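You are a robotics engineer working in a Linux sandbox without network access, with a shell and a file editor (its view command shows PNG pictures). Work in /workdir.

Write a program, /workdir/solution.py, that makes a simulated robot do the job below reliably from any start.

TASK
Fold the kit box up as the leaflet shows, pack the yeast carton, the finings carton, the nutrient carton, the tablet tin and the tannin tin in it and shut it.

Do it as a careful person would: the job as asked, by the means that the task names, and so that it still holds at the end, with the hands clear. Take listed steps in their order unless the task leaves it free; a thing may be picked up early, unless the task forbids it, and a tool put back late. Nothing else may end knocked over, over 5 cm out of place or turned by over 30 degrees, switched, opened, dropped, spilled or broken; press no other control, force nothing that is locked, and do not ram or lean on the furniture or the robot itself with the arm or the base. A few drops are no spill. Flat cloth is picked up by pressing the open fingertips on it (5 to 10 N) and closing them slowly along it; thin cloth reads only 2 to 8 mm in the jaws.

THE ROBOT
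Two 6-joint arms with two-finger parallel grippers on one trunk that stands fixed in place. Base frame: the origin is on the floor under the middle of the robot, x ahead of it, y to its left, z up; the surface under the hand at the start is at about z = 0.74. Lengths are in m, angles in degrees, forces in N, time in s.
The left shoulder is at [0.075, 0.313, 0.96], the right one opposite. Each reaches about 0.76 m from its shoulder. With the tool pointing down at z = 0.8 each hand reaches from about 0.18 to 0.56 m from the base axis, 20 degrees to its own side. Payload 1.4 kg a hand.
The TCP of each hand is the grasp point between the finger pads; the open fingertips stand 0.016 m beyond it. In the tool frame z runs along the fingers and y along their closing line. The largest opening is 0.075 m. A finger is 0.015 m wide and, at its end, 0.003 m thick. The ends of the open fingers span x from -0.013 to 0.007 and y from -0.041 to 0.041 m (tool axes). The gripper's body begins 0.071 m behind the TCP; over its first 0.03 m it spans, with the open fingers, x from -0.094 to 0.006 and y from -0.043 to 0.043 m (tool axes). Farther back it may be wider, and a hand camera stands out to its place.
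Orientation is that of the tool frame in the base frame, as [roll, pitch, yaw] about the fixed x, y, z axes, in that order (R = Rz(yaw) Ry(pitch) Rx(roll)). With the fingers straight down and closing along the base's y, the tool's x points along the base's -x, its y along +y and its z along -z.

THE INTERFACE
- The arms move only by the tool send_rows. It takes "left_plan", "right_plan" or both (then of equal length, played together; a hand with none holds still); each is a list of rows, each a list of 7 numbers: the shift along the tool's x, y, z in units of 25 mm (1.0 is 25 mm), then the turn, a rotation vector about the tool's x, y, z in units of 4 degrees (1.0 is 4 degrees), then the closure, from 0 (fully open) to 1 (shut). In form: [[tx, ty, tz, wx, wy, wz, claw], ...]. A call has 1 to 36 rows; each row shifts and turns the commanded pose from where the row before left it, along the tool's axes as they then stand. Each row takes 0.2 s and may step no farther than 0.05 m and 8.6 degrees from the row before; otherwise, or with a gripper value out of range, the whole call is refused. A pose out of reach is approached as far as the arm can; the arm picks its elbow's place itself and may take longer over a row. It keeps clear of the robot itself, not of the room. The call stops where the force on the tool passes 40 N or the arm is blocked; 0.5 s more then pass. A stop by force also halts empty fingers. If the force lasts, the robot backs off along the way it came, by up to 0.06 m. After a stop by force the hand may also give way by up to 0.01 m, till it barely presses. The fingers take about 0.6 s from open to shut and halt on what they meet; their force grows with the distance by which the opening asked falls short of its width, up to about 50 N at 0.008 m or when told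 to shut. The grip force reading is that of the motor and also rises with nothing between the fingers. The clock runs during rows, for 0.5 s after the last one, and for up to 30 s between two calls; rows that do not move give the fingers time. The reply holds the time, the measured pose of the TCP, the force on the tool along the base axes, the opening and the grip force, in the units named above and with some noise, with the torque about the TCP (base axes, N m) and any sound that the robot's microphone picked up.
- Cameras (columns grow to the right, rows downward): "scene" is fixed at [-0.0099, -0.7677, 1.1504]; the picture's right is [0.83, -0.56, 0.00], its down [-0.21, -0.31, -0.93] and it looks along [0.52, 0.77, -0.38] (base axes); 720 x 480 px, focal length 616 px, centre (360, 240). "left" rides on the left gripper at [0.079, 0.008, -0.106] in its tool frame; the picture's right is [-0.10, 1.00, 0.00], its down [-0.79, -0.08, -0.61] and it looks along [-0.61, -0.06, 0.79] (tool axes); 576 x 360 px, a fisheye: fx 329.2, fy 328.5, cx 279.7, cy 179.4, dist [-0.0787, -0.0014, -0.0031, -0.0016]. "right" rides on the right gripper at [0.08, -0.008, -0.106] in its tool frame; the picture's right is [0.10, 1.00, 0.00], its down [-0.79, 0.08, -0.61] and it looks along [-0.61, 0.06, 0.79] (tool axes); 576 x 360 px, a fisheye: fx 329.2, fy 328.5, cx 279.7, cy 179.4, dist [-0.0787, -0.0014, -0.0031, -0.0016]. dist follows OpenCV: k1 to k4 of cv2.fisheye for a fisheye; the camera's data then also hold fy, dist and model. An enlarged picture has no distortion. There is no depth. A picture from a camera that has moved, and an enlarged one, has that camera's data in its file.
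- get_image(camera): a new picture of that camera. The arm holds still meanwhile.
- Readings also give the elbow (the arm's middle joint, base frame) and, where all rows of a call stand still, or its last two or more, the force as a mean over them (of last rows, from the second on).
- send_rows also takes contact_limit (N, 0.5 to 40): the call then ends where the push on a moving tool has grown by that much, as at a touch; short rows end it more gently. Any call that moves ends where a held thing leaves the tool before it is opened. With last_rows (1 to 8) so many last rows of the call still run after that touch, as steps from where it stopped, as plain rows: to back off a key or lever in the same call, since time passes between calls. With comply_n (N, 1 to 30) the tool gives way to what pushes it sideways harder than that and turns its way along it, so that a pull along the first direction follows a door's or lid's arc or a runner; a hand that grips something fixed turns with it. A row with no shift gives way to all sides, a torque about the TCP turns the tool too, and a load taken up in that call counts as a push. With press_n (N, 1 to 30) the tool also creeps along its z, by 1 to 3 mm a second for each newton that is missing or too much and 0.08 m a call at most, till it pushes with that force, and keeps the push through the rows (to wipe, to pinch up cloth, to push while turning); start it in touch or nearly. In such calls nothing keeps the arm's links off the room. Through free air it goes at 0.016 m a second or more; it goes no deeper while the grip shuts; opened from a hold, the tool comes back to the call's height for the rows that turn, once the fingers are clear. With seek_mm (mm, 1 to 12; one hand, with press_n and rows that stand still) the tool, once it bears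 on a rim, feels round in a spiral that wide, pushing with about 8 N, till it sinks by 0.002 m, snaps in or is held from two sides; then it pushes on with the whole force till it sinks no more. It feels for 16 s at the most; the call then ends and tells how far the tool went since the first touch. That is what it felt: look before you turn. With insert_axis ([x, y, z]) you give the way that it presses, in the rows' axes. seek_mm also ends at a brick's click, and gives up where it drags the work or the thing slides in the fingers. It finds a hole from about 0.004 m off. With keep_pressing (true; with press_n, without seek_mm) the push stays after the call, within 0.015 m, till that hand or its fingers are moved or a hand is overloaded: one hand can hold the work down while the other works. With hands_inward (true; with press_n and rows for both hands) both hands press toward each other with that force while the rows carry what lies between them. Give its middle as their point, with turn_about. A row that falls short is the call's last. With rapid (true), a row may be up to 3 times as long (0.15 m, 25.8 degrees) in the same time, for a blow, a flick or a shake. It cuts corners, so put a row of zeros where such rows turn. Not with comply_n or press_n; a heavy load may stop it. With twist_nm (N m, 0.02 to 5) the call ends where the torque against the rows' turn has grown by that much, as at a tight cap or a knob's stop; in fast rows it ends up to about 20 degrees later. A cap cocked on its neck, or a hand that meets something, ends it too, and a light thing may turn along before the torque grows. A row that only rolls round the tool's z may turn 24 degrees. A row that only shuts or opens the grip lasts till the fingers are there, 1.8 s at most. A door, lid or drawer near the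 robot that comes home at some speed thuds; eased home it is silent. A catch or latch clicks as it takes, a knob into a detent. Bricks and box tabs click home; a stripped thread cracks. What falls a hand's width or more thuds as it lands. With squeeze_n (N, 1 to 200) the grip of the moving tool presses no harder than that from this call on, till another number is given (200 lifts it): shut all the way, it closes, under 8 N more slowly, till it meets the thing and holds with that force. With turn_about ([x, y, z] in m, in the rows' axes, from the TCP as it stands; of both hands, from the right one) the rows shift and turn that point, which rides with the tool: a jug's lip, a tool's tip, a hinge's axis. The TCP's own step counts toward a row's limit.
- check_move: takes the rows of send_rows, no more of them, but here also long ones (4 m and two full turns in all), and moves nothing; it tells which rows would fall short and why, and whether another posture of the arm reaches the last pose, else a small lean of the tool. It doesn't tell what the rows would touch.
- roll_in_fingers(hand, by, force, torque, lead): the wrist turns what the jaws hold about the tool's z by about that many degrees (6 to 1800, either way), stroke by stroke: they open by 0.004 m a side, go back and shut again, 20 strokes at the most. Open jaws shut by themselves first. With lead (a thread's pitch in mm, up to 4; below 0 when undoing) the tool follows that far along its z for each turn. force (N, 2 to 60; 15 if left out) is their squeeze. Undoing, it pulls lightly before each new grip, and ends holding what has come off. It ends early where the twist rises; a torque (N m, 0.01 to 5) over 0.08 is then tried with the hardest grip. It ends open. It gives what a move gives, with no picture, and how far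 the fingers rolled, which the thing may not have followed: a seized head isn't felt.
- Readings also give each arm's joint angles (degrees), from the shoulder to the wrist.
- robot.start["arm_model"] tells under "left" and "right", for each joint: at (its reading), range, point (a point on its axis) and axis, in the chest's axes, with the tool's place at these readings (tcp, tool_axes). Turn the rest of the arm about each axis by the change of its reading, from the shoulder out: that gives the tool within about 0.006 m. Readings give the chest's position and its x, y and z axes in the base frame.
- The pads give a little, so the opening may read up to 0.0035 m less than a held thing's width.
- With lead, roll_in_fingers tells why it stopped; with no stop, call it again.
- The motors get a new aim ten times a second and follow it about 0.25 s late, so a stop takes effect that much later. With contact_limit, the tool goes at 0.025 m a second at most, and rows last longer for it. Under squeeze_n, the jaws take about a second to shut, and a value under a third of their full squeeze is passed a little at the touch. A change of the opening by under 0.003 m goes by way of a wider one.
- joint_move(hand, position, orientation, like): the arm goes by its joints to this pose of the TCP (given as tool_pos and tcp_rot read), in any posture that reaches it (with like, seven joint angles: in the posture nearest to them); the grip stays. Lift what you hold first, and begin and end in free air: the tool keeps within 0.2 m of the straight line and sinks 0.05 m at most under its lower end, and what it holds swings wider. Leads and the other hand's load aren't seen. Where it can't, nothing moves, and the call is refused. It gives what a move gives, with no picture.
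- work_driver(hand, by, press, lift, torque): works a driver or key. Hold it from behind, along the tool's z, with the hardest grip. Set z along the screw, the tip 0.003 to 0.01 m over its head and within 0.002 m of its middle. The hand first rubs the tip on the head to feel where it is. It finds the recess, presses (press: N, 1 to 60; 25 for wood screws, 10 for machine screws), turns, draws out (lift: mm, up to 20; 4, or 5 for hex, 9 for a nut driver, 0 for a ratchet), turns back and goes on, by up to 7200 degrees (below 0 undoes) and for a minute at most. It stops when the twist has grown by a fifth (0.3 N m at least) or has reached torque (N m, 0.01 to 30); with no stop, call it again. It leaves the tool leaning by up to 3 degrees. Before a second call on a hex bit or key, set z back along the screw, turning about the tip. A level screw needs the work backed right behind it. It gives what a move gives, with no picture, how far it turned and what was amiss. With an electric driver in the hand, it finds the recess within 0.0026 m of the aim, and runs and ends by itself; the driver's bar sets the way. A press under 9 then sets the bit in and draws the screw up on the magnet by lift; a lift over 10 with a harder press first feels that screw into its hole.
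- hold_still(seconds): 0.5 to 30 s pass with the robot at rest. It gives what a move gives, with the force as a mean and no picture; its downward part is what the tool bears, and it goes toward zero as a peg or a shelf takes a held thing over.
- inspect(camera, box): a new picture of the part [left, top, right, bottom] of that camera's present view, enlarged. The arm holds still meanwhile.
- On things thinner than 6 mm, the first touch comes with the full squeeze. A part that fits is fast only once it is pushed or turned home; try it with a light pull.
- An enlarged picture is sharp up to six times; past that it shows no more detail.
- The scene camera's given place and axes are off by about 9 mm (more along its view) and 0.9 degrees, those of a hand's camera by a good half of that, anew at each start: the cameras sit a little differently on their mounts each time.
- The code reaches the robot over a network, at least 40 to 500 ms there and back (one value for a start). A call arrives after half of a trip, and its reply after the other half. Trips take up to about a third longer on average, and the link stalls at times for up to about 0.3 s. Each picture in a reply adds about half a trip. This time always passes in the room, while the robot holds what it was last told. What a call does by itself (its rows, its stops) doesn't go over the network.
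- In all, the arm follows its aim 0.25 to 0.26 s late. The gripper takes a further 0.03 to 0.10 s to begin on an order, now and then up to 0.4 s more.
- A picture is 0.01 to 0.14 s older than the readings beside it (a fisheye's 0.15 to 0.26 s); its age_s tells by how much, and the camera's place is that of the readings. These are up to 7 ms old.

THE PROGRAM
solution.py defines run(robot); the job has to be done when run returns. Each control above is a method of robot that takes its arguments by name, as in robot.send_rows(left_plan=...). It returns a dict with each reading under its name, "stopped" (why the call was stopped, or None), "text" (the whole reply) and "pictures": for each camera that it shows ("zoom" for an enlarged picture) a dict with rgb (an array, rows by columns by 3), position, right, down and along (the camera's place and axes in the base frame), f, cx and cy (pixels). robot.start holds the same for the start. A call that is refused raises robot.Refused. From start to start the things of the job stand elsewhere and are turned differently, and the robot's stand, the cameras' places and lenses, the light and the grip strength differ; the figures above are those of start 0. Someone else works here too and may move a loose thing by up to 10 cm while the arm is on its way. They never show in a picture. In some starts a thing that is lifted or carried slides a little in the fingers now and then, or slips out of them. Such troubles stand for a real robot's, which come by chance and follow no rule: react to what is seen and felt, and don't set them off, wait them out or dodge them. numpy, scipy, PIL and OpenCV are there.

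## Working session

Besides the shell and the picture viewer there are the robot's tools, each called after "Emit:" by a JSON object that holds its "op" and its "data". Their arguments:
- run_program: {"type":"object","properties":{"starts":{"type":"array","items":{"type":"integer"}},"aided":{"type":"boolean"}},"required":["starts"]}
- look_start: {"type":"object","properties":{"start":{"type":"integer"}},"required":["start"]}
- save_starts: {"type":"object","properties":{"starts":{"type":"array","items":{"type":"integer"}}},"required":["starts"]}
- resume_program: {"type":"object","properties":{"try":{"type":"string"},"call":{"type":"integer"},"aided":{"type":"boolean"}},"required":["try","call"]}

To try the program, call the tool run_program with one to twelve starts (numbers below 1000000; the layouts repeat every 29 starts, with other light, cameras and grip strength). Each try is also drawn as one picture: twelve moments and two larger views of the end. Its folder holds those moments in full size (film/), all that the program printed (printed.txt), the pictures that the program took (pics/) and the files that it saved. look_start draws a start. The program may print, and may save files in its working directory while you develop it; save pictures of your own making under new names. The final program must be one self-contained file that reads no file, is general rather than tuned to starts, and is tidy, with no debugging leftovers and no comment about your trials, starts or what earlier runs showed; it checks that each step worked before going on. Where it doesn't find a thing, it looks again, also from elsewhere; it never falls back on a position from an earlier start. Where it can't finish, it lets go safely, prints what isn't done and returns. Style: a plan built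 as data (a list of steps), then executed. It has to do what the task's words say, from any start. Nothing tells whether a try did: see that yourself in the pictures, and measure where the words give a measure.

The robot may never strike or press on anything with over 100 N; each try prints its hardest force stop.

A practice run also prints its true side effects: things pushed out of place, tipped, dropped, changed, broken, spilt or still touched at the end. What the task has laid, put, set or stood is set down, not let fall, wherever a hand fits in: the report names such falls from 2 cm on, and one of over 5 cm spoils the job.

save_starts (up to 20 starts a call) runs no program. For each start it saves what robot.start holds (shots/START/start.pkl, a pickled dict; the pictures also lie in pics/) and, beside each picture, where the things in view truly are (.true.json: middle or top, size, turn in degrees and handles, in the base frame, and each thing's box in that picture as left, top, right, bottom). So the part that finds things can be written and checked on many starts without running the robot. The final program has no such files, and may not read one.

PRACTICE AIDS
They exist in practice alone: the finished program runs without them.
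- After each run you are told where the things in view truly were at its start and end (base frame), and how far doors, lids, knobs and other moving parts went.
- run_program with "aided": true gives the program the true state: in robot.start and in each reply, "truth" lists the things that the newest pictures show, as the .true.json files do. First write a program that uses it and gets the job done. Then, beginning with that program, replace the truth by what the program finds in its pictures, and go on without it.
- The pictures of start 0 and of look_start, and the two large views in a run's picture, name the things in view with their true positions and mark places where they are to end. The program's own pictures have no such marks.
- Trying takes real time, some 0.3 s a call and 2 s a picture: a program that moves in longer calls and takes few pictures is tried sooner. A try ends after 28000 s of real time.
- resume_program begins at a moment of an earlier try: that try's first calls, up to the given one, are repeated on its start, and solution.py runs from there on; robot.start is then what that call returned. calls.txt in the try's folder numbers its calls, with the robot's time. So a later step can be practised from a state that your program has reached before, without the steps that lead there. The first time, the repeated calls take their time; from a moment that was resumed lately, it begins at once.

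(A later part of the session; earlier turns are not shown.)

```bash
cd /workdir/dev; ls -la; wc -l kin.py model.py vision.py arms.py room.py scan.py track.py goods.py survey.py steps.py pack.py plan.py dbg.py exp30.py; cat mk.sh build.sh ck.sh
```

```text
total 1268
drwxr-xr-x 2 agent agent   4096 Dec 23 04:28 .
drwxr-xr-x 8 agent agent   4096 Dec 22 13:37 ..
-rw-r--r-- 1 agent agent    869 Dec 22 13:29 an1.py
-rw-r--r-- 1 agent agent    513 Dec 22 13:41 an10.py
-rw-r--r-- 1 agent agent   1033 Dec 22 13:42 an11.py
-rw-r--r-- 1 agent agent    546 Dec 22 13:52 an12.py
-rw-r--r-- 1 agent agent    634 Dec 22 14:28 an13.py
-rw-r--r-- 1 agent agent    681 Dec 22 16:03 an14.py
-rw-r--r-- 1 agent agent    882 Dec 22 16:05 an15.py
-rw-r--r-- 1 agent agent   1165 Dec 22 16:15 an16.py
-rw-r--r-- 1 agent agent   1483 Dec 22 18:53 an17.py
-rw-r--r-- 1 agent agent   1127 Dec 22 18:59 an18.py
-rw-r--r-- 1 agent agent   1440 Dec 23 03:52 an19.py
-rw-r--r-- 1 agent agent    450 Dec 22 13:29 an2.py
-rw-r--r-- 1 agent agent   1242 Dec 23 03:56 an20.py
-rw-r--r-- 1 agent agent    905 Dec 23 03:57 an21.py
-rw-r--r-- 1 agent agent    666 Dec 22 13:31 an3.py
-rw-r--r-- 1 agent agent   1482 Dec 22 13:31 an4.py
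-rw-r--r-- 1 agent agent    498 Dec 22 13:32 an5.py
-rw-r--r-- 1 agent agent   1934 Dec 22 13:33 an6.py
-rw-r--r-- 1 agent agent    417 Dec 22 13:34 an7.py
-rw-r--r-- 1 agent agent   1114 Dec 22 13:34 an8.py
-rw-r--r-- 1 agent agent    436 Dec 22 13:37 an9.py
-rw-r--r-- 1 agent agent  12842 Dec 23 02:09 arms.py
-rwxr-xr-x 1 agent agent    320 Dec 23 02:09 build.sh
-rw-r--r-- 1 agent agent    996 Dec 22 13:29 cam0.py
-rwxr-xr-x 1 agent agent    289 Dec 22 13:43 ck.sh
-rw-r--r-- 1 agent agent   2605 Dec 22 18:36 data.py
-rw-r--r-- 1 agent agent   9951 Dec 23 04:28 dbg.py
-rw-r--r-- 1 agent agent   2214 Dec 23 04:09 ds.py
-rw-r--r-- 1 agent agent  21044 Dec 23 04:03 e1.py
-rw-r--r-- 1 agent agent   1640 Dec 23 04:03 e2.py
-rw-r--r-- 1 agent agent   1092 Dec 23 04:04 e3.py
-rw-r--r-- 1 agent agent    222 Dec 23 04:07 e4.py
-rw-r--r-- 1 agent agent  11780 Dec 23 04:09 e5.py
-rw-r--r-- 1 agent agent   1865 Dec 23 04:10 e6.py
-rw-r--r-- 1 agent agent   3899 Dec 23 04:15 e7.py
-rw-r--r-- 1 agent agent   2376 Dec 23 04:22 e8.py
-rw-r--r-- 1 agent agent  10851 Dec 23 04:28 e9.py
-rw-r--r-- 1 agent agent    368 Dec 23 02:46 ed.py
-rw-r--r-- 1 agent agent   2083 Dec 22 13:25 exp1.py
-rw-r--r-- 1 agent agent   1462 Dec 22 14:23 exp10.py
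-rw-r--r-- 1 agent agent   1469 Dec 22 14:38 exp11.py
-rw-r--r-- 1 agent agent    280 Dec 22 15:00 exp12.py
-rw-r--r-- 1 agent agent    915 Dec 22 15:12 exp13.py
-rw-r--r-- 1 agent agent    597 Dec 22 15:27 exp14.py
-rw-r--r-- 1 agent agent   1302 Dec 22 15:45 exp15.py
-rw-r--r-- 1 agent agent   3306 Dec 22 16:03 exp16.py
-rw-r--r-- 1 agent agent   3166 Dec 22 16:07 exp17.py
-rw-r--r-- 1 agent agent   1756 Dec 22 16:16 exp18.py
-rw-r--r-- 1 agent agent   1728 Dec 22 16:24 exp19.py
-rw-r--r-- 1 agent agent   1655 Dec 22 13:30 exp2.py
-rw-r--r-- 1 agent agent    348 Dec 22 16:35 exp20.py
-rw-r--r-- 1 agent agent   2020 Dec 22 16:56 exp21.py
-rw-r--r-- 1 agent agent    859 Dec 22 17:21 exp22.py
-rw-r--r-- 1 agent agent   2005 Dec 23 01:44 exp23.py
-rw-r--r-- 1 agent agent    886 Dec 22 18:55 exp24.py
-rw-r--r-- 1 agent agent   1021 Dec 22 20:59 exp25.py
-rw-r--r-- 1 agent agent    967 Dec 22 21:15 exp26.py
-rw-r--r-- 1 agent agent    791 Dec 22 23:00 exp27.py
-rw-r--r-- 1 agent agent   1117 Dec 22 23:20 exp28.py
-rw-r--r-- 1 agent agent   1760 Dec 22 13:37 exp3.py
-rw-r--r-- 1 agent agent   1690 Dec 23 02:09 exp30.py
-rw-r--r-- 1 agent agent   1747 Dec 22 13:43 exp4.py
-rw-r--r-- 1 agent agent   1364 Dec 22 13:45 exp5.py
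-rw-r--r-- 1 agent agent   1948 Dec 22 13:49 exp6.py
-rw-r--r-- 1 agent agent   2995 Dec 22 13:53 exp7.py
-rw-r--r-- 1 agent agent   1680 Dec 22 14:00 exp8.py
-rw-r--r-- 1 agent agent   2469 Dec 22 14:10 exp9.py
-rw-r--r-- 1 agent agent   5363 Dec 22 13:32 flat0.py
-rw-r--r-- 1 agent agent  13768 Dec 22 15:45 fold0.py
-rw-r--r-- 1 agent agent   3718 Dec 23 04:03 goods.py
-rw-r--r-- 1 agent agent    623 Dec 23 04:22 hard.txt
-rw-r--r-- 1 agent agent   6215 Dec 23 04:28 kin.py
-rw-r--r-- 1 agent agent 151170 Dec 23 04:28 lib.py
-rwxr-xr-x 1 agent agent    219 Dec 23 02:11 mk.sh
-rw-r--r-- 1 agent agent   1245 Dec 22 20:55 mkck.py
-rw-r--r-- 1 agent agent   2114 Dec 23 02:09 mock.py
-rw-r--r-- 1 agent agent   3630 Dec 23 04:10 model.py
-rw-r--r-- 1 agent agent    879 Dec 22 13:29 mont.py
-rw-r--r-- 1 agent agent   8736 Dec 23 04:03 pack.py
-rw-r--r-- 1 agent agent   6850 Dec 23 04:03 pack_v11.py
-rw-r--r-- 1 agent agent   1272 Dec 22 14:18 pinch0.py
-rw-r--r-- 1 agent agent   1470 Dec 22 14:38 pinch1.py
-rw-r--r-- 1 agent agent   2944 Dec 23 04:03 plan.py
-rw-r--r-- 1 agent agent   6403 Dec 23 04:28 room.py
-rw-r--r-- 1 agent agent   3923 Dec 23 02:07 scan.py
-rw-r--r-- 1 agent agent   1175 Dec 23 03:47 st.py
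-rw-r--r-- 1 agent agent   8130 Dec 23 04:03 state.py
-rw-r--r-- 1 agent agent   6070 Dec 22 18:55 state_cal12.py
-rw-r--r-- 1 agent agent  63968 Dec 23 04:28 steps.py
-rw-r--r-- 1 agent agent  22964 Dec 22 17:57 steps_v1.py
-rw-r--r-- 1 agent agent  56522 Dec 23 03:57 steps_v10.py
-rw-r--r-- 1 agent agent  56659 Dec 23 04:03 steps_v11.py
-rw-r--r-- 1 agent agent  30956 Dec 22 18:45 steps_v2.py
-rw-r--r-- 1 agent agent  31867 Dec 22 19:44 steps_v3.py
-rw-r--r-- 1 agent agent  34656 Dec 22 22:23 steps_v4.py
-rw-r--r-- 1 agent agent  32916 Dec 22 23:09 steps_v5.py
-rw-r--r-- 1 agent agent  44071 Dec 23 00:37 steps_v6.py
-rw-r--r-- 1 agent agent  48370 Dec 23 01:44 steps_v7.py
-rw-r--r-- 1 agent agent  50074 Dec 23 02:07 steps_v8.py
-rw-r--r-- 1 agent agent  54654 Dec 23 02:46 steps_v9.py
-rw-r--r-- 1 agent agent   6603 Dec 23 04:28 survey.py
-rw-r--r-- 1 agent agent   1238 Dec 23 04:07 t1.py
-rw-r--r-- 1 agent agent    103 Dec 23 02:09 t10.py
-rw-r--r-- 1 agent agent   1139 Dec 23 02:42 t11.py
-rw-r--r-- 1 agent agent   2857 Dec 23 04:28 t2.py
-rw-r--r-- 1 agent agent    988 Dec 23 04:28 t3.py
-rw-r--r-- 1 agent agent    996 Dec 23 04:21 t4.py
-rw-r--r-- 1 agent agent    845 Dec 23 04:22 t5.py
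-rw-r--r-- 1 agent agent    765 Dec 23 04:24 t6.py
-rw-r--r-- 1 agent agent     17 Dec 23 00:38 t7.py
-rw-r--r-- 1 agent agent   1122 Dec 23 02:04 t8.py
-rw-r--r-- 1 agent agent   1352 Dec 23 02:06 t9.py
-rw-r--r-- 1 agent agent    898 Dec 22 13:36 t_find.py
-rwxr-xr-x 1 agent agent    331 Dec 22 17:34 tr.sh
-rw-r--r-- 1 agent agent  20925 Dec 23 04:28 track.py
-rw-r--r-- 1 agent agent  18921 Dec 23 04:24 track2.py
-rw-r--r-- 1 agent agent   2752 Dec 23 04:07 track_v1.py
-rw-r--r-- 1 agent agent    441 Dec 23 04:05 v1.py
-rw-r--r-- 1 agent agent  11263 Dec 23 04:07 vision.py
-rw-r--r-- 1 agent agent    428 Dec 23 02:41 why.py
   153 kin.py
    80 model.py
   211 vision.py
   256 arms.py
   123 room.py
    63 scan.py
   330 track.py
    66 goods.py
   127 survey.py
  1108 steps.py
   160 pack.py
    59 plan.py
   124 dbg.py
    24 exp30.py
  2884 total
#!/bin/bash
# mk.sh JOB FROM UNTIL [state]
cd /workdir/dev; (cat exp30.py; echo "JOB,FROM,UNTIL=$1,$2,$3") > /tmp/e.py
if [ "$2" = None ]; then ./build.sh dbg.py /tmp/e.py; else ./build.sh dbg.py state.py /tmp/e.py; fi
#!/bin/bash
# usage: build.sh [extra files]  -> ../solution.py and lib.py
cd /workdir/dev
cat kin.py model.py vision.py arms.py room.py $(ls scan.py track.py goods.py survey.py steps.py pack.py plan.py 2>/dev/null) > lib.py
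[ $# -gt 0 ] && cat lib.py "$@" > ../solution.py && python3 -m py_compile ../solution.py
exit 0
#!/bin/bash
# ck.sh runs/xxx name : embed that checkpoint as state.py
python3 -c "
import zlib,base64,pickle
b=open('/workdir/$1/ck_$2.pkl','rb').read(); print('resume at call',pickle.loads(b)['n'])
open('/workdir/dev/state.py','w').write('STATE=%r\n'%base64.b64encode(zlib.compress(b)))"
```

```bash
cd /workdir/dev; cat steps.py
```

```text
# ---------------------------------------------------------------- ways of the hands at the box
def lifted(way, height):
    return Way(pose(position=height * UP) @ way.tool, way.opening)


class Crease:
    """A crease in cross-section: the inner fingertip pins the parent panel, the outer one works the flap.

    pin is that fingertip's distance from the crease, tilt the hand's lean toward the parent.
    """

    def __init__(self, box, name, along, camera_side):
        self.frame, self.pin, self.level = box.frame(), 0.01, 0.0
        self.out = np.array([*PANELS[name][2], 0.0])
        across = np.abs(self.out[[1, 0, 2]])
        self.point = np.array([*PANELS[name][1], 0.0]) * np.abs(self.out) + along * across
        self.camera_side = camera_side * across

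    def way(self, tilt, span, press=0.0, share=1.0, lift=0.0, pull=0.0, ask=None):
        """The hand with its jaws span apart; share of the press lies on the inner fingertip."""
        t = np.radians(tilt)
        closing, pointing = np.cos(t) * self.out + np.sin(t) * UP, np.sin(t) * self.out - np.cos(t) * UP
        tool = hand(self.point - self.pin * self.out + (CARD + self.level + lift) * UP + (span / 2 + 0.003) * closing,
                    pointing, self.camera_side)
        bearing = -np.sign(tool[:3, 1] @ closing) * (span / 2 + 0.002) * (2 * share - 1)
        return Way(self.frame @ tool, span if ask is None else ask,
                   self.frame[:3, :3] @ (-press * UP - pull * self.out), [0, bearing, TIP])

    def turned(self, angle):
        """The motion (base frame) that folds the flap further by this angle."""
        return self.frame @ about(self.point + CARD / 2 * UP, np.cross(self.out, UP), angle) @ inv(self.frame)

    def sweeping(self, length, fold, lean):
        """Tilt and span at which the outer finger holds a raised flap at this angle."""
        angle = np.radians(fold)
        tilts = np.radians(np.linspace(0, lean, 50))
        t = tilts[(length - 0.012) * np.sin(angle - tilts) >= self.pin * np.sin(tilts)][-1]
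        radius = self.pin * np.sin(t) / np.sin(angle - t) if angle - t > np.pi / 2 else length
        return np.degrees(t), self.pin * np.cos(t) + radius * np.cos(angle - t) - 0.0015

    def measure(self, arm):
        """Pin, height and tilt that the hand has now."""
        tool = inv(self.frame) @ arm.tool()
        closing = tool[:3, 1] * np.sign(tool[:3, 1] @ self.out)
        corner = apply(tool, [0, 0, TIP]) - (arm.opening / 2 + 0.003) * closing
        return (self.point - corner) @ self.out, corner[2] - CARD, np.degrees(np.arcsin(closing[2]))


def hold_ways(box, point, away, lean, camera_side):
    """Shut fingertips on a point of the flat card, the hand leaning the way given (box frame); camera_side 0 is the upper side."""
    pointing, aside = -np.sin(np.radians(lean)) * away - np.cos(np.radians(lean)) * UP, camera_side * np.cross(away, UP)
    way = Way(box.frame() @ hand([*point, CARD + 0.002] + 0.012 * aside, pointing, aside if camera_side else -away), 0.0)
    return [lifted(way, 0.05), way]


def ear_ways(box, name, flat, camera_side, turns, lean, brief=False):
    """An open hand comes down over a standing ear and its outer finger sweeps the ear in; with flat, shut fingers press it on to its wall.

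    The hand turns with the ear between the two angles in turns, and leans along the box's y by lean.
    """
    side, opening = PANELS[name][0], 0.0 if flat else 0.034
    outward, onward = np.array([*PANELS[side][2], 0.0]), np.array([*PANELS[name][2], 0.0])
    wall = about(*crease(side), min(box.angles[side] + 2, 88))
    slant = turn([-1, 0, 0], lean) @ turn(np.cross(UP, outward), 3)

    def way(fold, off=0.0, push=0.0, lift=0.0):
        yaw = slant @ turn(np.cross(outward, onward), np.clip(fold, *turns))
        tool = hand(np.zeros(3), yaw @ -UP, camera_side * yaw @ onward)
        finger = hand_points(tool, opening)
        radius = 0.037 if flat else np.interp(fold, [0, 50, 125], [0.043, 0.038, 0.05])
        height = np.interp(fold, [0, 50, 125], [0.016, 0.021, 0.015])
        finger = finger[(finger @ yaw @ UP < 0.033) & (flat | (finger @ yaw @ outward > 0))]
        frame = wall @ about(*crease(name), fold)
        normal, radial = frame[:3, 2], frame[:3, :3] @ onward
        ahead = finger @ normal
        weight = np.exp((ahead - ahead.max()) / 0.004)
        aim = apply(frame, outward * 0.126 + onward * (EAR_Y + radius))
        tip = np.linalg.solve([normal, radial, UP], [aim @ normal - ahead.max() - off,
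                                                     (aim - weight @ finger / weight.sum()) @ radial, height + lift])
        return Way(box.frame() @ pose(position=tip) @ tool, opening, box.frame()[:3, :3] @ normal * push)
    start, (end, rest) = box.angles[name], (177, 72) if flat else (127, 54)
    if brief:
        return [way(start, 0.015, lift=0.05), way(start, 0.015), way(45 + start / 2), way(90), way(end), way(rest, lift=0.05)]
    return ([way(start, 0.015, lift=0.05), way(start, 0.015), way(start, 0.005)]
            + [way(fold, 0.0, np.interp(fold, [start, start + 50, 130, 170], [0.5, 1.5, 1.5, 6])) for fold in np.linspace(start + 3, end, 16)]
            + [way(end, 0.0, 7 if flat else 1.5)] * 2
            + [way(fold) for fold in np.linspace(end, rest + 4, 5)[1:]] + [way(rest, lift=0.025), way(rest, lift=0.055)])


def wall_grip(box, name, along, camera_side, lean):
    """The way to hold a standing side wall from above."""
    outward = np.array([*PANELS[name][2], 0.0])
    tool = hand(outward * 0.124 + [0, along, CARD / 2], turn(UP, lean) @ -outward, [0, camera_side, 0])
    return Way(box.panel(name) @ tool, 0.03)


def inner_grip(box, along, camera_side, front, opening=0.0, pull=0.0):
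    """The way to hold the standing inner wall, and to pull along it, with the front wall at this angle."""
    panel = box.panel('inner', front=front, top=box.angles['top'] - (front - box.angles['front']) / 5)
    return Way(panel @ hand([along, INNER_END + 0.024, CARD / 2], [0, 1, 0], [camera_side, 0, 0]), opening, -pull * panel[:3, 1])


class Front:
    """The front wall, or its part beyond the top crease, in cross-section: u runs outward from the crease, z up from it.

    The outer fingertip bears on the wall at radius; push is a learnt outward force on top of the expected one.
    """
    LEAN, STEEP, STRADDLE = 45, 58, 0.038

    def __init__(self, box, along, camera_side, hinge=-END_Y):
        self.frame, self.along, self.camera_side, self.hinge = box.frame(), along, camera_side, hinge
        self.radius, self.push, self.opening = 0.037, 0.0, 0.066 if hinge == -END_Y else 0.03

    def way(self, tip, lean, opening, force=(0, 0), ask=None):
        """The hand, leaning outward, with the end of its outer finger's pad at tip (u, z)."""
        t = np.radians(lean)
        u, z = np.array(tip) - opening / 2 * np.array([np.cos(t), -np.sin(t)])
        tool = hand([self.along, self.hinge - u, z + CARD / 2], [0, np.sin(t), -np.cos(t)], [self.camera_side, 0, 0])
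        return Way(self.frame @ tool, opening if ask is None else ask, self.frame[:3, :3] @ [0, -force[0], force[1]])

    def pad(self, arm):
        """Points (u, z) along the outer finger's pad, from its end."""
        tool = inv(self.frame) @ arm.tool()
        pad = apply(tool, [[0, -np.sign(tool[1, 1]) * arm.opening / 2, TIP - s] for s in np.arange(0, 0.04, 0.001)])
        return self.hinge - pad[:, 1], pad[:, 2] - CARD / 2

    def height(self, arm):
        return self.pad(arm)[1][0]

    def measure(self, arm):
        """The angle at which the outer finger holds the wall, and its tip's radius."""
        u, z = self.pad(arm)
        radius = np.hypot(u, z)
        return np.degrees(np.arctan2(z, u) + CARD / 2 / radius)[radius < max(0.056, radius[0] + 1e-6)].max(), radius[0]

    def raising(self, angle, rest):
        """The outer finger, under the wall's far edge, holds it at this angle."""
        lean = np.interp(angle, [50, 80], [self.LEAN, self.STEEP])
        tip = self.radius * heading(angle) if angle + lean > 90 else 0.056 * heading(angle) - (0.056 - self.radius) * heading(90 - lean)
        tip -= CARD / 2 * heading(angle + 90)
        force = 0.19 * np.clip((angle - rest) / 30, 0, 1) / np.interp(angle, [42, 50], [0.056, self.radius])
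        force = (force - self.push) * heading(angle + 90)
        return self.way((tip.real, max(tip.imag, 0.0065)), lean, self.opening, (force.real, force.imag))

    def nearing(self, rest):
        way = self.raising(rest, rest)
        return [Way(pose(position=self.frame[:3, :3] @ [0, -back, rise]) @ way.tool, way.opening)
                for back, rise in ((0.04, 0.075), (0.028, 0.02), (0.014, 0.0))]

    def astride(self, span, ask, height, press=0.0, lean=0.0):
        return self.way((span / 2 - 0.003, height), lean, span, (0, -press), ask=ask)

    @staticmethod
    def upright(lean):
        """The wall is kept short of upright, or the ears' corners would prop the inner wall."""
        return np.interp(lean, [6, 48], [76, 82])

    def rolling(self, lean, depth=0.0, press=0.0):
        """The hand straightens about its outer fingertip, so that the inner one rolls the inner wall in."""
        height = self.radius - depth
        force = np.interp(lean, [6, 20, 45], [0, -1, -4]) + self.push, np.interp(lean, [6, 20, 50], [-10, -7, 0]) - press
        return self.way((CARD / 2 + height * np.cos(np.radians(self.upright(lean))), height), lean,
                        np.interp(lean, [12, 30, self.STEEP], [self.STRADDLE, 0.037, 0.043]), force)


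class Lid:
    """The lid, pushed from behind by the shut fingers.

    camera is the hand's turn about its fingers, swing its turn about the vertical.
    """
    FOOT, FAR, NEAR, TOP = 0.166, 0.125, 0.05, 0.095      # where the fingertips bear, along the card from the lid's crease

    def __init__(self, box, camera, swing):
        self.box, self.camera, self.swing = box, camera, swing

    def way(self, back, lid, radius, push=0.0, against=0.0, off=0.0):
        """against is the other hand's push on the flap, which this one takes up."""
        name, end = ('flap', FLAP_END) if LID_Y + radius > FLAP_Y else ('lid', FLAP_Y)
        panel = panel_frames({**self.box.angles, 'back': back, 'lid': lid})[name]
        slant = turn(UP, self.swing) @ turn([-1, 0, 0], np.interp(back + lid, [60, 150], [55, 35]))
        tool = hand(np.zeros(3), slant @ -UP, slant @ turn(UP, self.camera) @ [0, -1, 0])
        edges = np.vstack([finger_edges(tool, 0.0), hand_points(tool, 0.0)]) @ panel[:3, :3]
        facing = (edges[:, 1] < end - LID_Y - radius) & (np.abs(edges[:, 0]) < WING_X)
        tip = apply(panel, [0, LID_Y + radius, -edges[facing, 2].max() - off])
        force = panel[:3, :3] @ [0, -0.18 * push * (name == 'lid'), push] - against * np.array([0, 0.8, np.interp(lid, [60, 80], [0.4, 0.75])])
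        return Way(self.box.frame() @ pose(position=tip) @ tool, 0.0, self.box.frame()[:3, :3] @ force)

    def path(self, *marks):
        """Ways through marks (back, lid, radius, push), the first left out."""
        ways = []
        for a, b in zip(np.array(marks), np.array(marks[1:])):
            count = int(max(abs(b[:2].sum() - a[:2].sum()) / 3, abs(b[2] - a[2]) / 0.012)) + 2
            ways += [self.way(*mark) for mark in np.linspace(a, b, count + 1)[1:]]
        return ways

    def nearing(self, back, lid, radius):
        way = self.way(back, lid, radius, off=0.008)
        behind = Way(pose(position=self.box.frame()[:3, 1] * 0.045 + 0.005 * UP) @ way.tool, way.opening)
        return [lifted(behind, 0.05), behind, way]

    def prising(self):
        """The flat lid is lifted by a push at its flap's foot, far enough to leave a gap under it."""
        back, lid = self.box.angles['back'], self.box.angles['lid']
        return [(back, lid, self.FOOT, 0), (back, lid, self.FOOT, 3.5), (17, 13, self.FOOT, 3.5), (40, 16, self.FOOT, 2.5)]

    def raising(self):
        back, lid = self.box.angles['back'], self.box.angles['lid']
        first = (back, lid, np.interp(back + lid, [8, 25], [0.139, self.FAR]), 0)
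        return [first, (max(back + 8, 58), max(lid, 10), self.FAR, 1.5), (92, max(lid + 5, 16), self.NEAR, 4)]

    def shutting(self):
        return self.raising() + [(92, 38, self.NEAR, 6.5), (92, 58, self.NEAR, 6.5)]

    def pressing(self):
        return [(90, 75, self.TOP, 0), (90, 90, self.TOP, 0)]

    def measure(self, arm):
        """The angle at which the fingertips hold the lid on the upright back wall."""
        _, y, z = apply(inv(self.box.frame()) @ arm.tool(), [0, 0, TIP]) - [0, END_Y, WALL + CARD / 2]
        return np.degrees(np.arctan2(-y, z) + 0.0045 / np.hypot(y, z))


class Tuck:
    """The back of one finger catches the flap's edge and carries it down behind the front wall, like a shoehorn.

    Places in the cross-section are complex numbers, y + iz.
    """
    OPEN, CATCH, RADIUS, LOWEST = 0.04, 0.012, 0.144, -5
    HINGE = 0.083 + 0.0503j

    def __init__(self, box, along, camera_side):
        self.box, self.along, self.camera_side = box, along, camera_side
        self.more = 0.0      # learnt push, on top of the expected one
        self.take(back=90, lid=60)

    def take(self, **angles):
        self.frame = self.box.frame()
        self.first = self.polar(complex(*apply(panel_frames({**self.box.angles, **angles})['flap'], [0, FLAP_END, 0.001])[1:]))

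    def polar(self, point):
        return abs(point - self.HINGE), np.degrees(np.angle(-np.conj(point - self.HINGE)))

    def finger(self, point, lean, opening, depth, force):
        """The finger on the side that the hand points to, with its back on this point, depth short of its end."""
        down, across = heading(lean - 90), heading(lean)
        tip = point + depth * down - (opening / 2 + np.interp(depth, TIP - FINGER[:, 0], FINGER[:, 2])) * across
        tool = hand([self.along, tip.real, tip.imag], [0, down.real, down.imag], [self.camera_side, 0, 0])
        return Way(self.frame @ tool, opening, self.frame[:3, :3] @ [0, force.real, force.imag],
                   [0, np.sign(tool[1, 1]) * opening / 2, TIP - depth])

    def stage(self, share):
        """The flap edge's radius and elevation about the lid's crease at this share of the way, and the force on it."""
        radius, elevation = self.first
        bent = 1 - (1 - share) ** 2.5
        elevation += (self.LOWEST - elevation) * share
        force = (5.5 + self.more) * bent * heading(-elevation)
        return radius + (self.RADIUS - radius) * bent, elevation, force

    def way(self, share, off=0.0):
        radius, elevation, force = self.stage(share)
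        return self.finger(self.HINGE - (radius + off) * heading(-elevation), np.clip(29 - elevation, 0, 30), self.OPEN, self.CATCH, force)

    def seated(self, depth, pull=0.0):
        """The finger lies on the front wall's inner edge, between it and the flap, and reaches this far past that edge."""
        point = -0.0725 + 0.052j + 0.003 * heading(28) + depth * heading(-62)
< truncated lines 268-835 >
... self.mover.clicks = 0
                self.push_up(work, angles['front'], 80)
                locked = self.straddle(arm, front) and self.lock_front(arm, front)
            height = front.height(arm)
            self.mover.follow(arm, [front.astride(0.012, opening, height) for opening in [arm.opening + 0.004] * 3 + [0.034] * 3])
            self.let_up(self.other(arm))
            self.mover.line(arm, front.astride(0.012, 0.034, 0.09), free=True)
            self.park(self.other(arm))
            if locked:
                self.box.fixed |= {'front', 'top', 'front ear+', 'front ear-'}
            self.locate(arm, ROLLED if locked else {'front': 48, 'top': 55, 'inner': 50})
        return 'front' in self.box.fixed

    def straddle(self, arm, front):
        """Roll the inner wall in, till the hand stands astride the doubled wall."""
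        mover = self.mover

        def move(way):
            steps = between(mover.here(arm), way, 0.005, 4)
            mover.follow(arm, [Way(step.tool, opening, way.force) for step, opening in
                               zip(steps + steps[-1:], [arm.asked] + [step.opening for step in steps])], squeeze_n=45)
        for lean in (front.STEEP, 48, 38, 28, 17, 6):
            for _ in range(2):
                move(front.rolling(lean))
                if self.steer(arm, front, front.upright(lean)) < front.upright(lean) + 5:
                    break
        for _ in range(3):
            for press in (0, 3, 6):
                move(front.rolling(5, front.radius - 0.02, press))
                self.steer(arm, front, front.upright(5))
                if front.height(arm) < 0.026:
                    return True
            for opening in (0.03, 0.026, 0.022, 0.018):
                self.squeeze(arm, front.way((0.002, front.height(arm)), 2, opening, (front.push / 3, -10)), 45)
                if front.height(arm) < 0.026:
                    return True
            front.push /= 2
            mover.follow(arm, [front.way((0.008, front.height(arm) + 0.003), 5, opening) for opening in (0.018, 0.018, 0.03, 0.036)])
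        return False

    def lock_front(self, arm, front):
        """One hand, astride the rolled wall, squeezes it till its tabs stand over the slots; the other presses them home."""
        mover, other = self.mover, self.other(arm)

        def astride(opening, ask, height=None, press=0.0, lean=0.0):
            return front.astride(opening, ask, height or front.height(arm), press, lean)
        mover.follow(arm, [astride(0.02, arm.asked)], rest=2)
        for lean in (0, 4, -4):
            mover.line(arm, astride(0.018, 0.026, 0.008), 0.005, rest=2)
            self.squeeze(arm, astride(0.01, 0.0, press=-3, lean=lean), 200)
            if arm.opening < 0.0098:
                break
        shut, slack = arm.opening, 0.0002
        if not 0.006 < shut < 0.013:
            return False
        for reach in (0.0, 0.006, -0.005):
            for _ in range(3):
                mover.follow(arm, [astride(0.01, shut + slack)], rest=5)
                if arm.opening < shut + 0.001 and arm.grip < 18:
                    break
                slack += 0.0004 if arm.grip >= 18 else -0.0004
                self.squeeze(arm, astride(0.01, 0.0), 200)
            if mover.clicks >= 2:
                break
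            self.let_up(other)
            self.press_ridge(other, front, reach)
            if mover.clicks >= 2:
                break
            self.squeeze(arm, astride(0.01, 0.0), 200)
        return mover.clicks >= 2

    def ridge_options(self, arm, alongs, behind, reach=0.0):
        """Ways to lay a finger across the rolled wall's top, from behind it (1) or from before it (-1)."""
        options = []
        for along, swing, (lean, camera) in itertools.product(alongs, (0, 20, -20), ((55, 90), (55, -90), (46, 90), (46, -90), (36, 0))):
            slant = turn(UP, swing + 90 - 90 * behind) @ turn([-1, 0, 0], lean)
            tool = hand(np.zeros(3), slant @ -UP, slant @ turn(UP, camera) @ [0, -1, 0])
            edges = finger_edges(tool, 0.0)
            onward = behind * edges[:, 1]
            lowest = edges[np.argmax(onward - 2 * edges[:, 2] - (onward > onward[edges[:, 2].argmin()] + 0.013 + reach))]
            way = Way(self.box.frame() @ pose(position=[along, 0.005 - END_Y + 0.001 * behind, 0.0545] - lowest) @ tool, 0.0)
            options.append(Option(arm, [lifted(way, 0.015), way], self.box, ('front', 'top', 'inner', 'front ear+', 'front ear-'),
                                  abs(swing) / 1000 + (lean == 46) * 0.03))
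        return options

    def press_ridge(self, arm, front, reach):
        """Press the rolled wall's top down till both tabs have clicked."""
        mover, beside = self.mover, self.cloud(self.other(arm))
        ridge = max(self.ridge_options(arm, front.camera_side * np.array([0.06, 0.074]), 1, reach),
                    key=lambda o: min(o.rate(self.room)[0], self.room.apart(self.room.postures(arm, o.ways)[1], beside) + 0.1 - o.cost))
        above, way = ridge.ways
        self.robot.say('ridge', ridge.rate(self.room), self.room.apart(self.room.postures(arm, ridge.ways)[1], beside), ridge.cost)
        onward = self.box.frame()[:3, :3] @ [0, -1, 0]
        behind = Way(pose(position=-0.04 * onward + 0.01 * UP) @ above.tool, 0.0)
        mover.line(arm, lifted(behind, 0.015), free=True)
        mover.line(arm, above, 0.012, free=True)
        mover.trim(arm, 0.002)
        mover.follow(arm, [lifted(way, 0.009), lifted(way, 0.004)] + [Way(way.tool, 0.0, [0, 0, -3])] * 2)
        for press in (9, 15, 22):
            if mover.clicks < 2 and arm.tool()[2, 3] > way.tool[2, 3] - 0.012:
                mover.follow(arm, [Way(way.tool, 0.0, (press - less) * (0.25 * onward - UP)) for less in (3, 0)], rest=3)
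        mover.follow(arm, [Way(way.tool, 0.0, -5 * UP), way, above])

    # ---- the lid
    def floor_holds(self):
        return [hold for hold in self.hold_options([(0, y) for y in (0.0, 0.02, 0.035)]) if self.own_side(hold.arm) < 0]

    def pushing_options(self, marks):
        options = []
        for arm, camera, swing in itertools.product(self.arms, (60, -60, 90, -90, 120, -120), (0, -20, 20, -40, 40)):
            if self.own_side(arm) > 0:
                lid = Lid(self.box, camera, swing)
                ways = lid.nearing(*marks(lid)[0][:3]) + [lid.way(*mark) for mark in marks(lid)]
                option = Option(arm, ways, self.box, ('back', 'lid', 'flap', 'wing+', 'wing-', 'back ear+', 'back ear-', 'side+', 'side-'),
                                abs(swing) / 1000 + abs(abs(camera) - 90) / 1000, lid=lid, marks=marks)
                option.keep_off([Slab(self.box.frame(), [-1, -1, -1], [1, 1, 0])])
                options.append(option)
        return options

    def push_lid(self, option):
        arm, lid = option.arm, option.how['lid']
        self.robot.say('push', option.rate(self.room), option.cost, lid.camera, lid.swing)
        self.travel(arm, option.ways[0])
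        marks = option.how['marks'](lid)
        for way in lid.nearing(*marks[0][:3])[1:]:
            self.mover.line(arm, way, 0.012, free=True)
        for pair in zip(marks, marks[1:]):
            self.mover.follow(arm, lid.path(*pair))
        return marks[-1]

    def raise_back(self):
        """One hand holds the floor down, the other gets under the lid and pushes the back wall upright."""
        angles, hold = self.box.angles, None
        for _ in range(7):
            if angles['back'] > 32:
                break
            flat = self.lid_angle() < 8
            marks = Lid.prising if flat else Lid.raising
            if hold is None:
                self.arrange([self.floor_holds(), self.pushing_options(marks)])
                hold = self.best(self.floor_holds())
                if not self.hold_down(hold, 20):
                    hold = None
                    continue
            work = self.best(self.pushing_options(marks))
            arm, lid = work.arm, work.how['lid']
            back = [(18, 12, lid.FOOT, 0)] if flat else [(65, 10, 0.09, 0), (46, 3, lid.FAR, 0)]
            self.mover.follow(arm, lid.path(self.push_lid(work), *back))
            for way in lid.nearing(*back[-1][:3])[::-1]:
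                self.mover.line(arm, way, free=True)
            self.locate(arm, {'back': 14 if flat else 42, 'lid': 5})
        if hold:
            self.let_up(hold.arm)
        return angles['back'] > 32

    def ridge_holds(self):
        arm = self.left if self.own_side(self.left) < 0 else self.right
        holds = self.ridge_options(arm, (0.0, -0.03, 0.03), -1)
        for hold in holds:
            hold.keep_off([Slab(self.box.panel('flap', back=90, lid=55), [-WING_X, FLAP_Y, 0], [WING_X, FLAP_END, CARD])])
        return holds

    def tuck_options(self):
        options = []
        for arm, along, side in itertools.product(self.arms, (0.0, -0.02, 0.02), (1, -1)):
            if self.own_side(arm) < 0:
                tuck = Tuck(self.box, along, side)
                options.append(Option(arm, [lifted(tuck.way(0, 0.02), 0.04), tuck.way(0.4), tuck.way(1), tuck.seated()], self.box,
                                      HINGES, abs(along), tuck=tuck))
        return options

    def lower_lid(self):
        """One hand holds the front wall down while the other pushes the lid over, till its wings are inside the box."""
        self.arrange([self.ridge_holds(), self.pushing_options(Lid.shutting), self.tuck_options()])
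        hold, work = self.best(self.ridge_holds()), self.best(self.pushing_options(Lid.shutting))
        self.robot.say('shut', hold.rate(self.room), work.rate(self.room))
        if not self.hold_down(hold, 16):
            return None
        arm, lid = work.arm, work.how['lid']
        back, angle, radius, push = self.push_lid(work)
        for _ in range(4):
            short = angle - lid.measure(arm)
            self.robot.say('  short', short, push)
            if short < 3:
                break
            push += min(0.2 * short, 2.0)
            self.mover.follow(arm, [lid.way(back, angle, radius, push)], rest=2)
        if short > 5:
            self.let_up(hold.arm)
            return None
        self.mover.follow(arm, [lid.way(90, angle, radius, 5.5)], rest=2)
        self.let_up(hold.arm)
        self.locate(hold.arm, {'back': 90, 'lid': 60, 'flap': self.box.angles['flap']})
        return lid

    def tuck_flap(self, lid):
        """One hand keeps the lid down while the other leads the flap in behind the front wall."""
        mover, work = self.mover, self.best(self.tuck_options())
        arm, tuck, other = work.arm, work.how['tuck'], self.other(work.arm)
        self.robot.say('tuck', work.rate(self.room), tuck.along, tuck.camera_side)
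        tuck.take()
        self.travel(arm, lifted(tuck.way(0, 0.02), 0.04))
        mover.line(arm, tuck.way(0, 0.012), 0.012, free=True)
        mover.trim(arm, 0.002)
        mover.line(arm, tuck.way(0), 0.004)

        def both(ways, shares, pushes):
            holds = [lid.way(90, max(58, tuck.lid(share) - 2), lid.NEAR, 5, push) for share, push in zip(shares, pushes)]
            mover.send({hand: hand.aims(rows + rows[-1:]) for hand, rows in ((arm, ways), (other, holds))})

        def carry(shares):
            both([tuck.way(share) for share in shares], shares, [tuck.stage(share)[2].real for share in shares])
            short = tuck.measure(arm)[0] - tuck.stage(shares[-1])[0]
            self.robot.say('   share', shares[-1], 'short', short * 1000, 'elev', tuck.measure(arm)[1], tuck.stage(shares[-1])[1], tuck.more)
            tuck.more = np.clip(tuck.more + 250 * short, -4, 5)
            return short
        marks = (0, 0.2, 0.4, 0.56, 0.68)
        for a, b in zip(marks, marks[1:]):
            short = carry(np.linspace(a, b, 6)[1:])
        for _ in range(3):
            if short > 0.003:
                short = carry([marks[-1]] * 2)
        carry(np.linspace(marks[-1], 1, 7)[1:])
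        ways = between(tuck.way(1), tuck.seated(0.02), 0.002)
        both(ways, [1] * len(ways), np.linspace(tuck.stage(1)[2].real, 0, len(ways) + 1)[1:])
        mover.follow(other, [lid.way(90, 78, radius, off=off) for radius, off in ((lid.NEAR, 0.003), (lid.NEAR, 0.012), (0.07, 0.02), (lid.TOP, 0.015))])
        mover.follow(other, [lid.way(90, angle, lid.TOP, push) for angle, push in ((76, 0), (78, 1), (80, 3), (81, 5))], rest=2)
        steps = ((0.017, 2, 82, 5), (0.013, 3, 83, 5), (0.008, 3, 84, 5), (0.002, 3, 84, 6), (-0.005, 2, 85, 6), (-0.015, 0, 85, 6), (-0.04, 0, 85, 6))
        mover.send({arm: arm.aims([tuck.seated(depth, pull) for depth, pull, _, _ in steps + steps[-1:]]),
                    other: other.aims([lid.way(90, angle, lid.TOP, push) for _, _, angle, push in steps + steps[-1:]])})
        mover.follow(other, [lid.way(90, angle, lid.TOP, push) for angle, push in ((87, 8), (89, 11), (90, 14))], rest=3)
        mover.follow(other, [lid.way(90, 90, lid.TOP, push) for push in (9, 4, 0)])
        self.let_up(other)

    def press_lid(self):
        """Press the tucked lid home, near its front edge; returns the arm that did it."""
        def options():
            top = apply(self.box.panel('lid'), [0, FLAP_Y - 0.025, 0])
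            return [Option(arm, [lifted(way, 0.02), way], self.box, PANELS, lean / 1000)
                    for arm, lean, yaw, side in itertools.product(self.arms, (0, 20, 35), range(0, 360, 45), (1, -1))
                    for slant in [turn(UP, yaw) @ turn([1, 0, 0], lean)] for way in [Way(hand(top, slant @ -UP, slant @ [side, 0, 0]), 0.0)]]
        option = self.best(options())
        arm, (above, way) = option.arm, option.ways
        self.park(self.other(arm))
        self.travel(arm, above)
        down = Way(lifted(way, self.box.table + WALL + CARD - apply(way.tool, [0, 0, TIP])[2]).tool, 0.0, -6 * UP)
        self.mover.follow(arm, between(above, down, 0.005) + [Way(down.tool, 0.0, -press * UP) for press in (10, 14)], rest=3)
        self.mover.follow(arm, [down])
        self.let_up(arm)
        return arm

    def lid_angle(self):
        return self.box.angles['back'] + self.box.angles['lid']

    def shut_lid(self):
        """Lower the lid, tuck its flap in and press it home."""
        box, pressed = self.box, False
        pusher = self.left if self.own_side(self.left) > 0 else self.right
        for _ in range(9):
            if self.lid_angle() > 176 and pressed:
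                return True
            pressed = self.lid_angle() > 160
            if pressed:
                self.locate(self.press_lid(), SHUT)
                continue
            lid = self.lower_lid()
            if lid:
                self.tuck_flap(lid)
            else:
                self.let_up(pusher)
            box.angles.update(back=60, lid=60)
            self.park(pusher)
            self.locate(self.other(pusher), SHUT if lid else {'back': 50, 'lid': 30})
        return False
```

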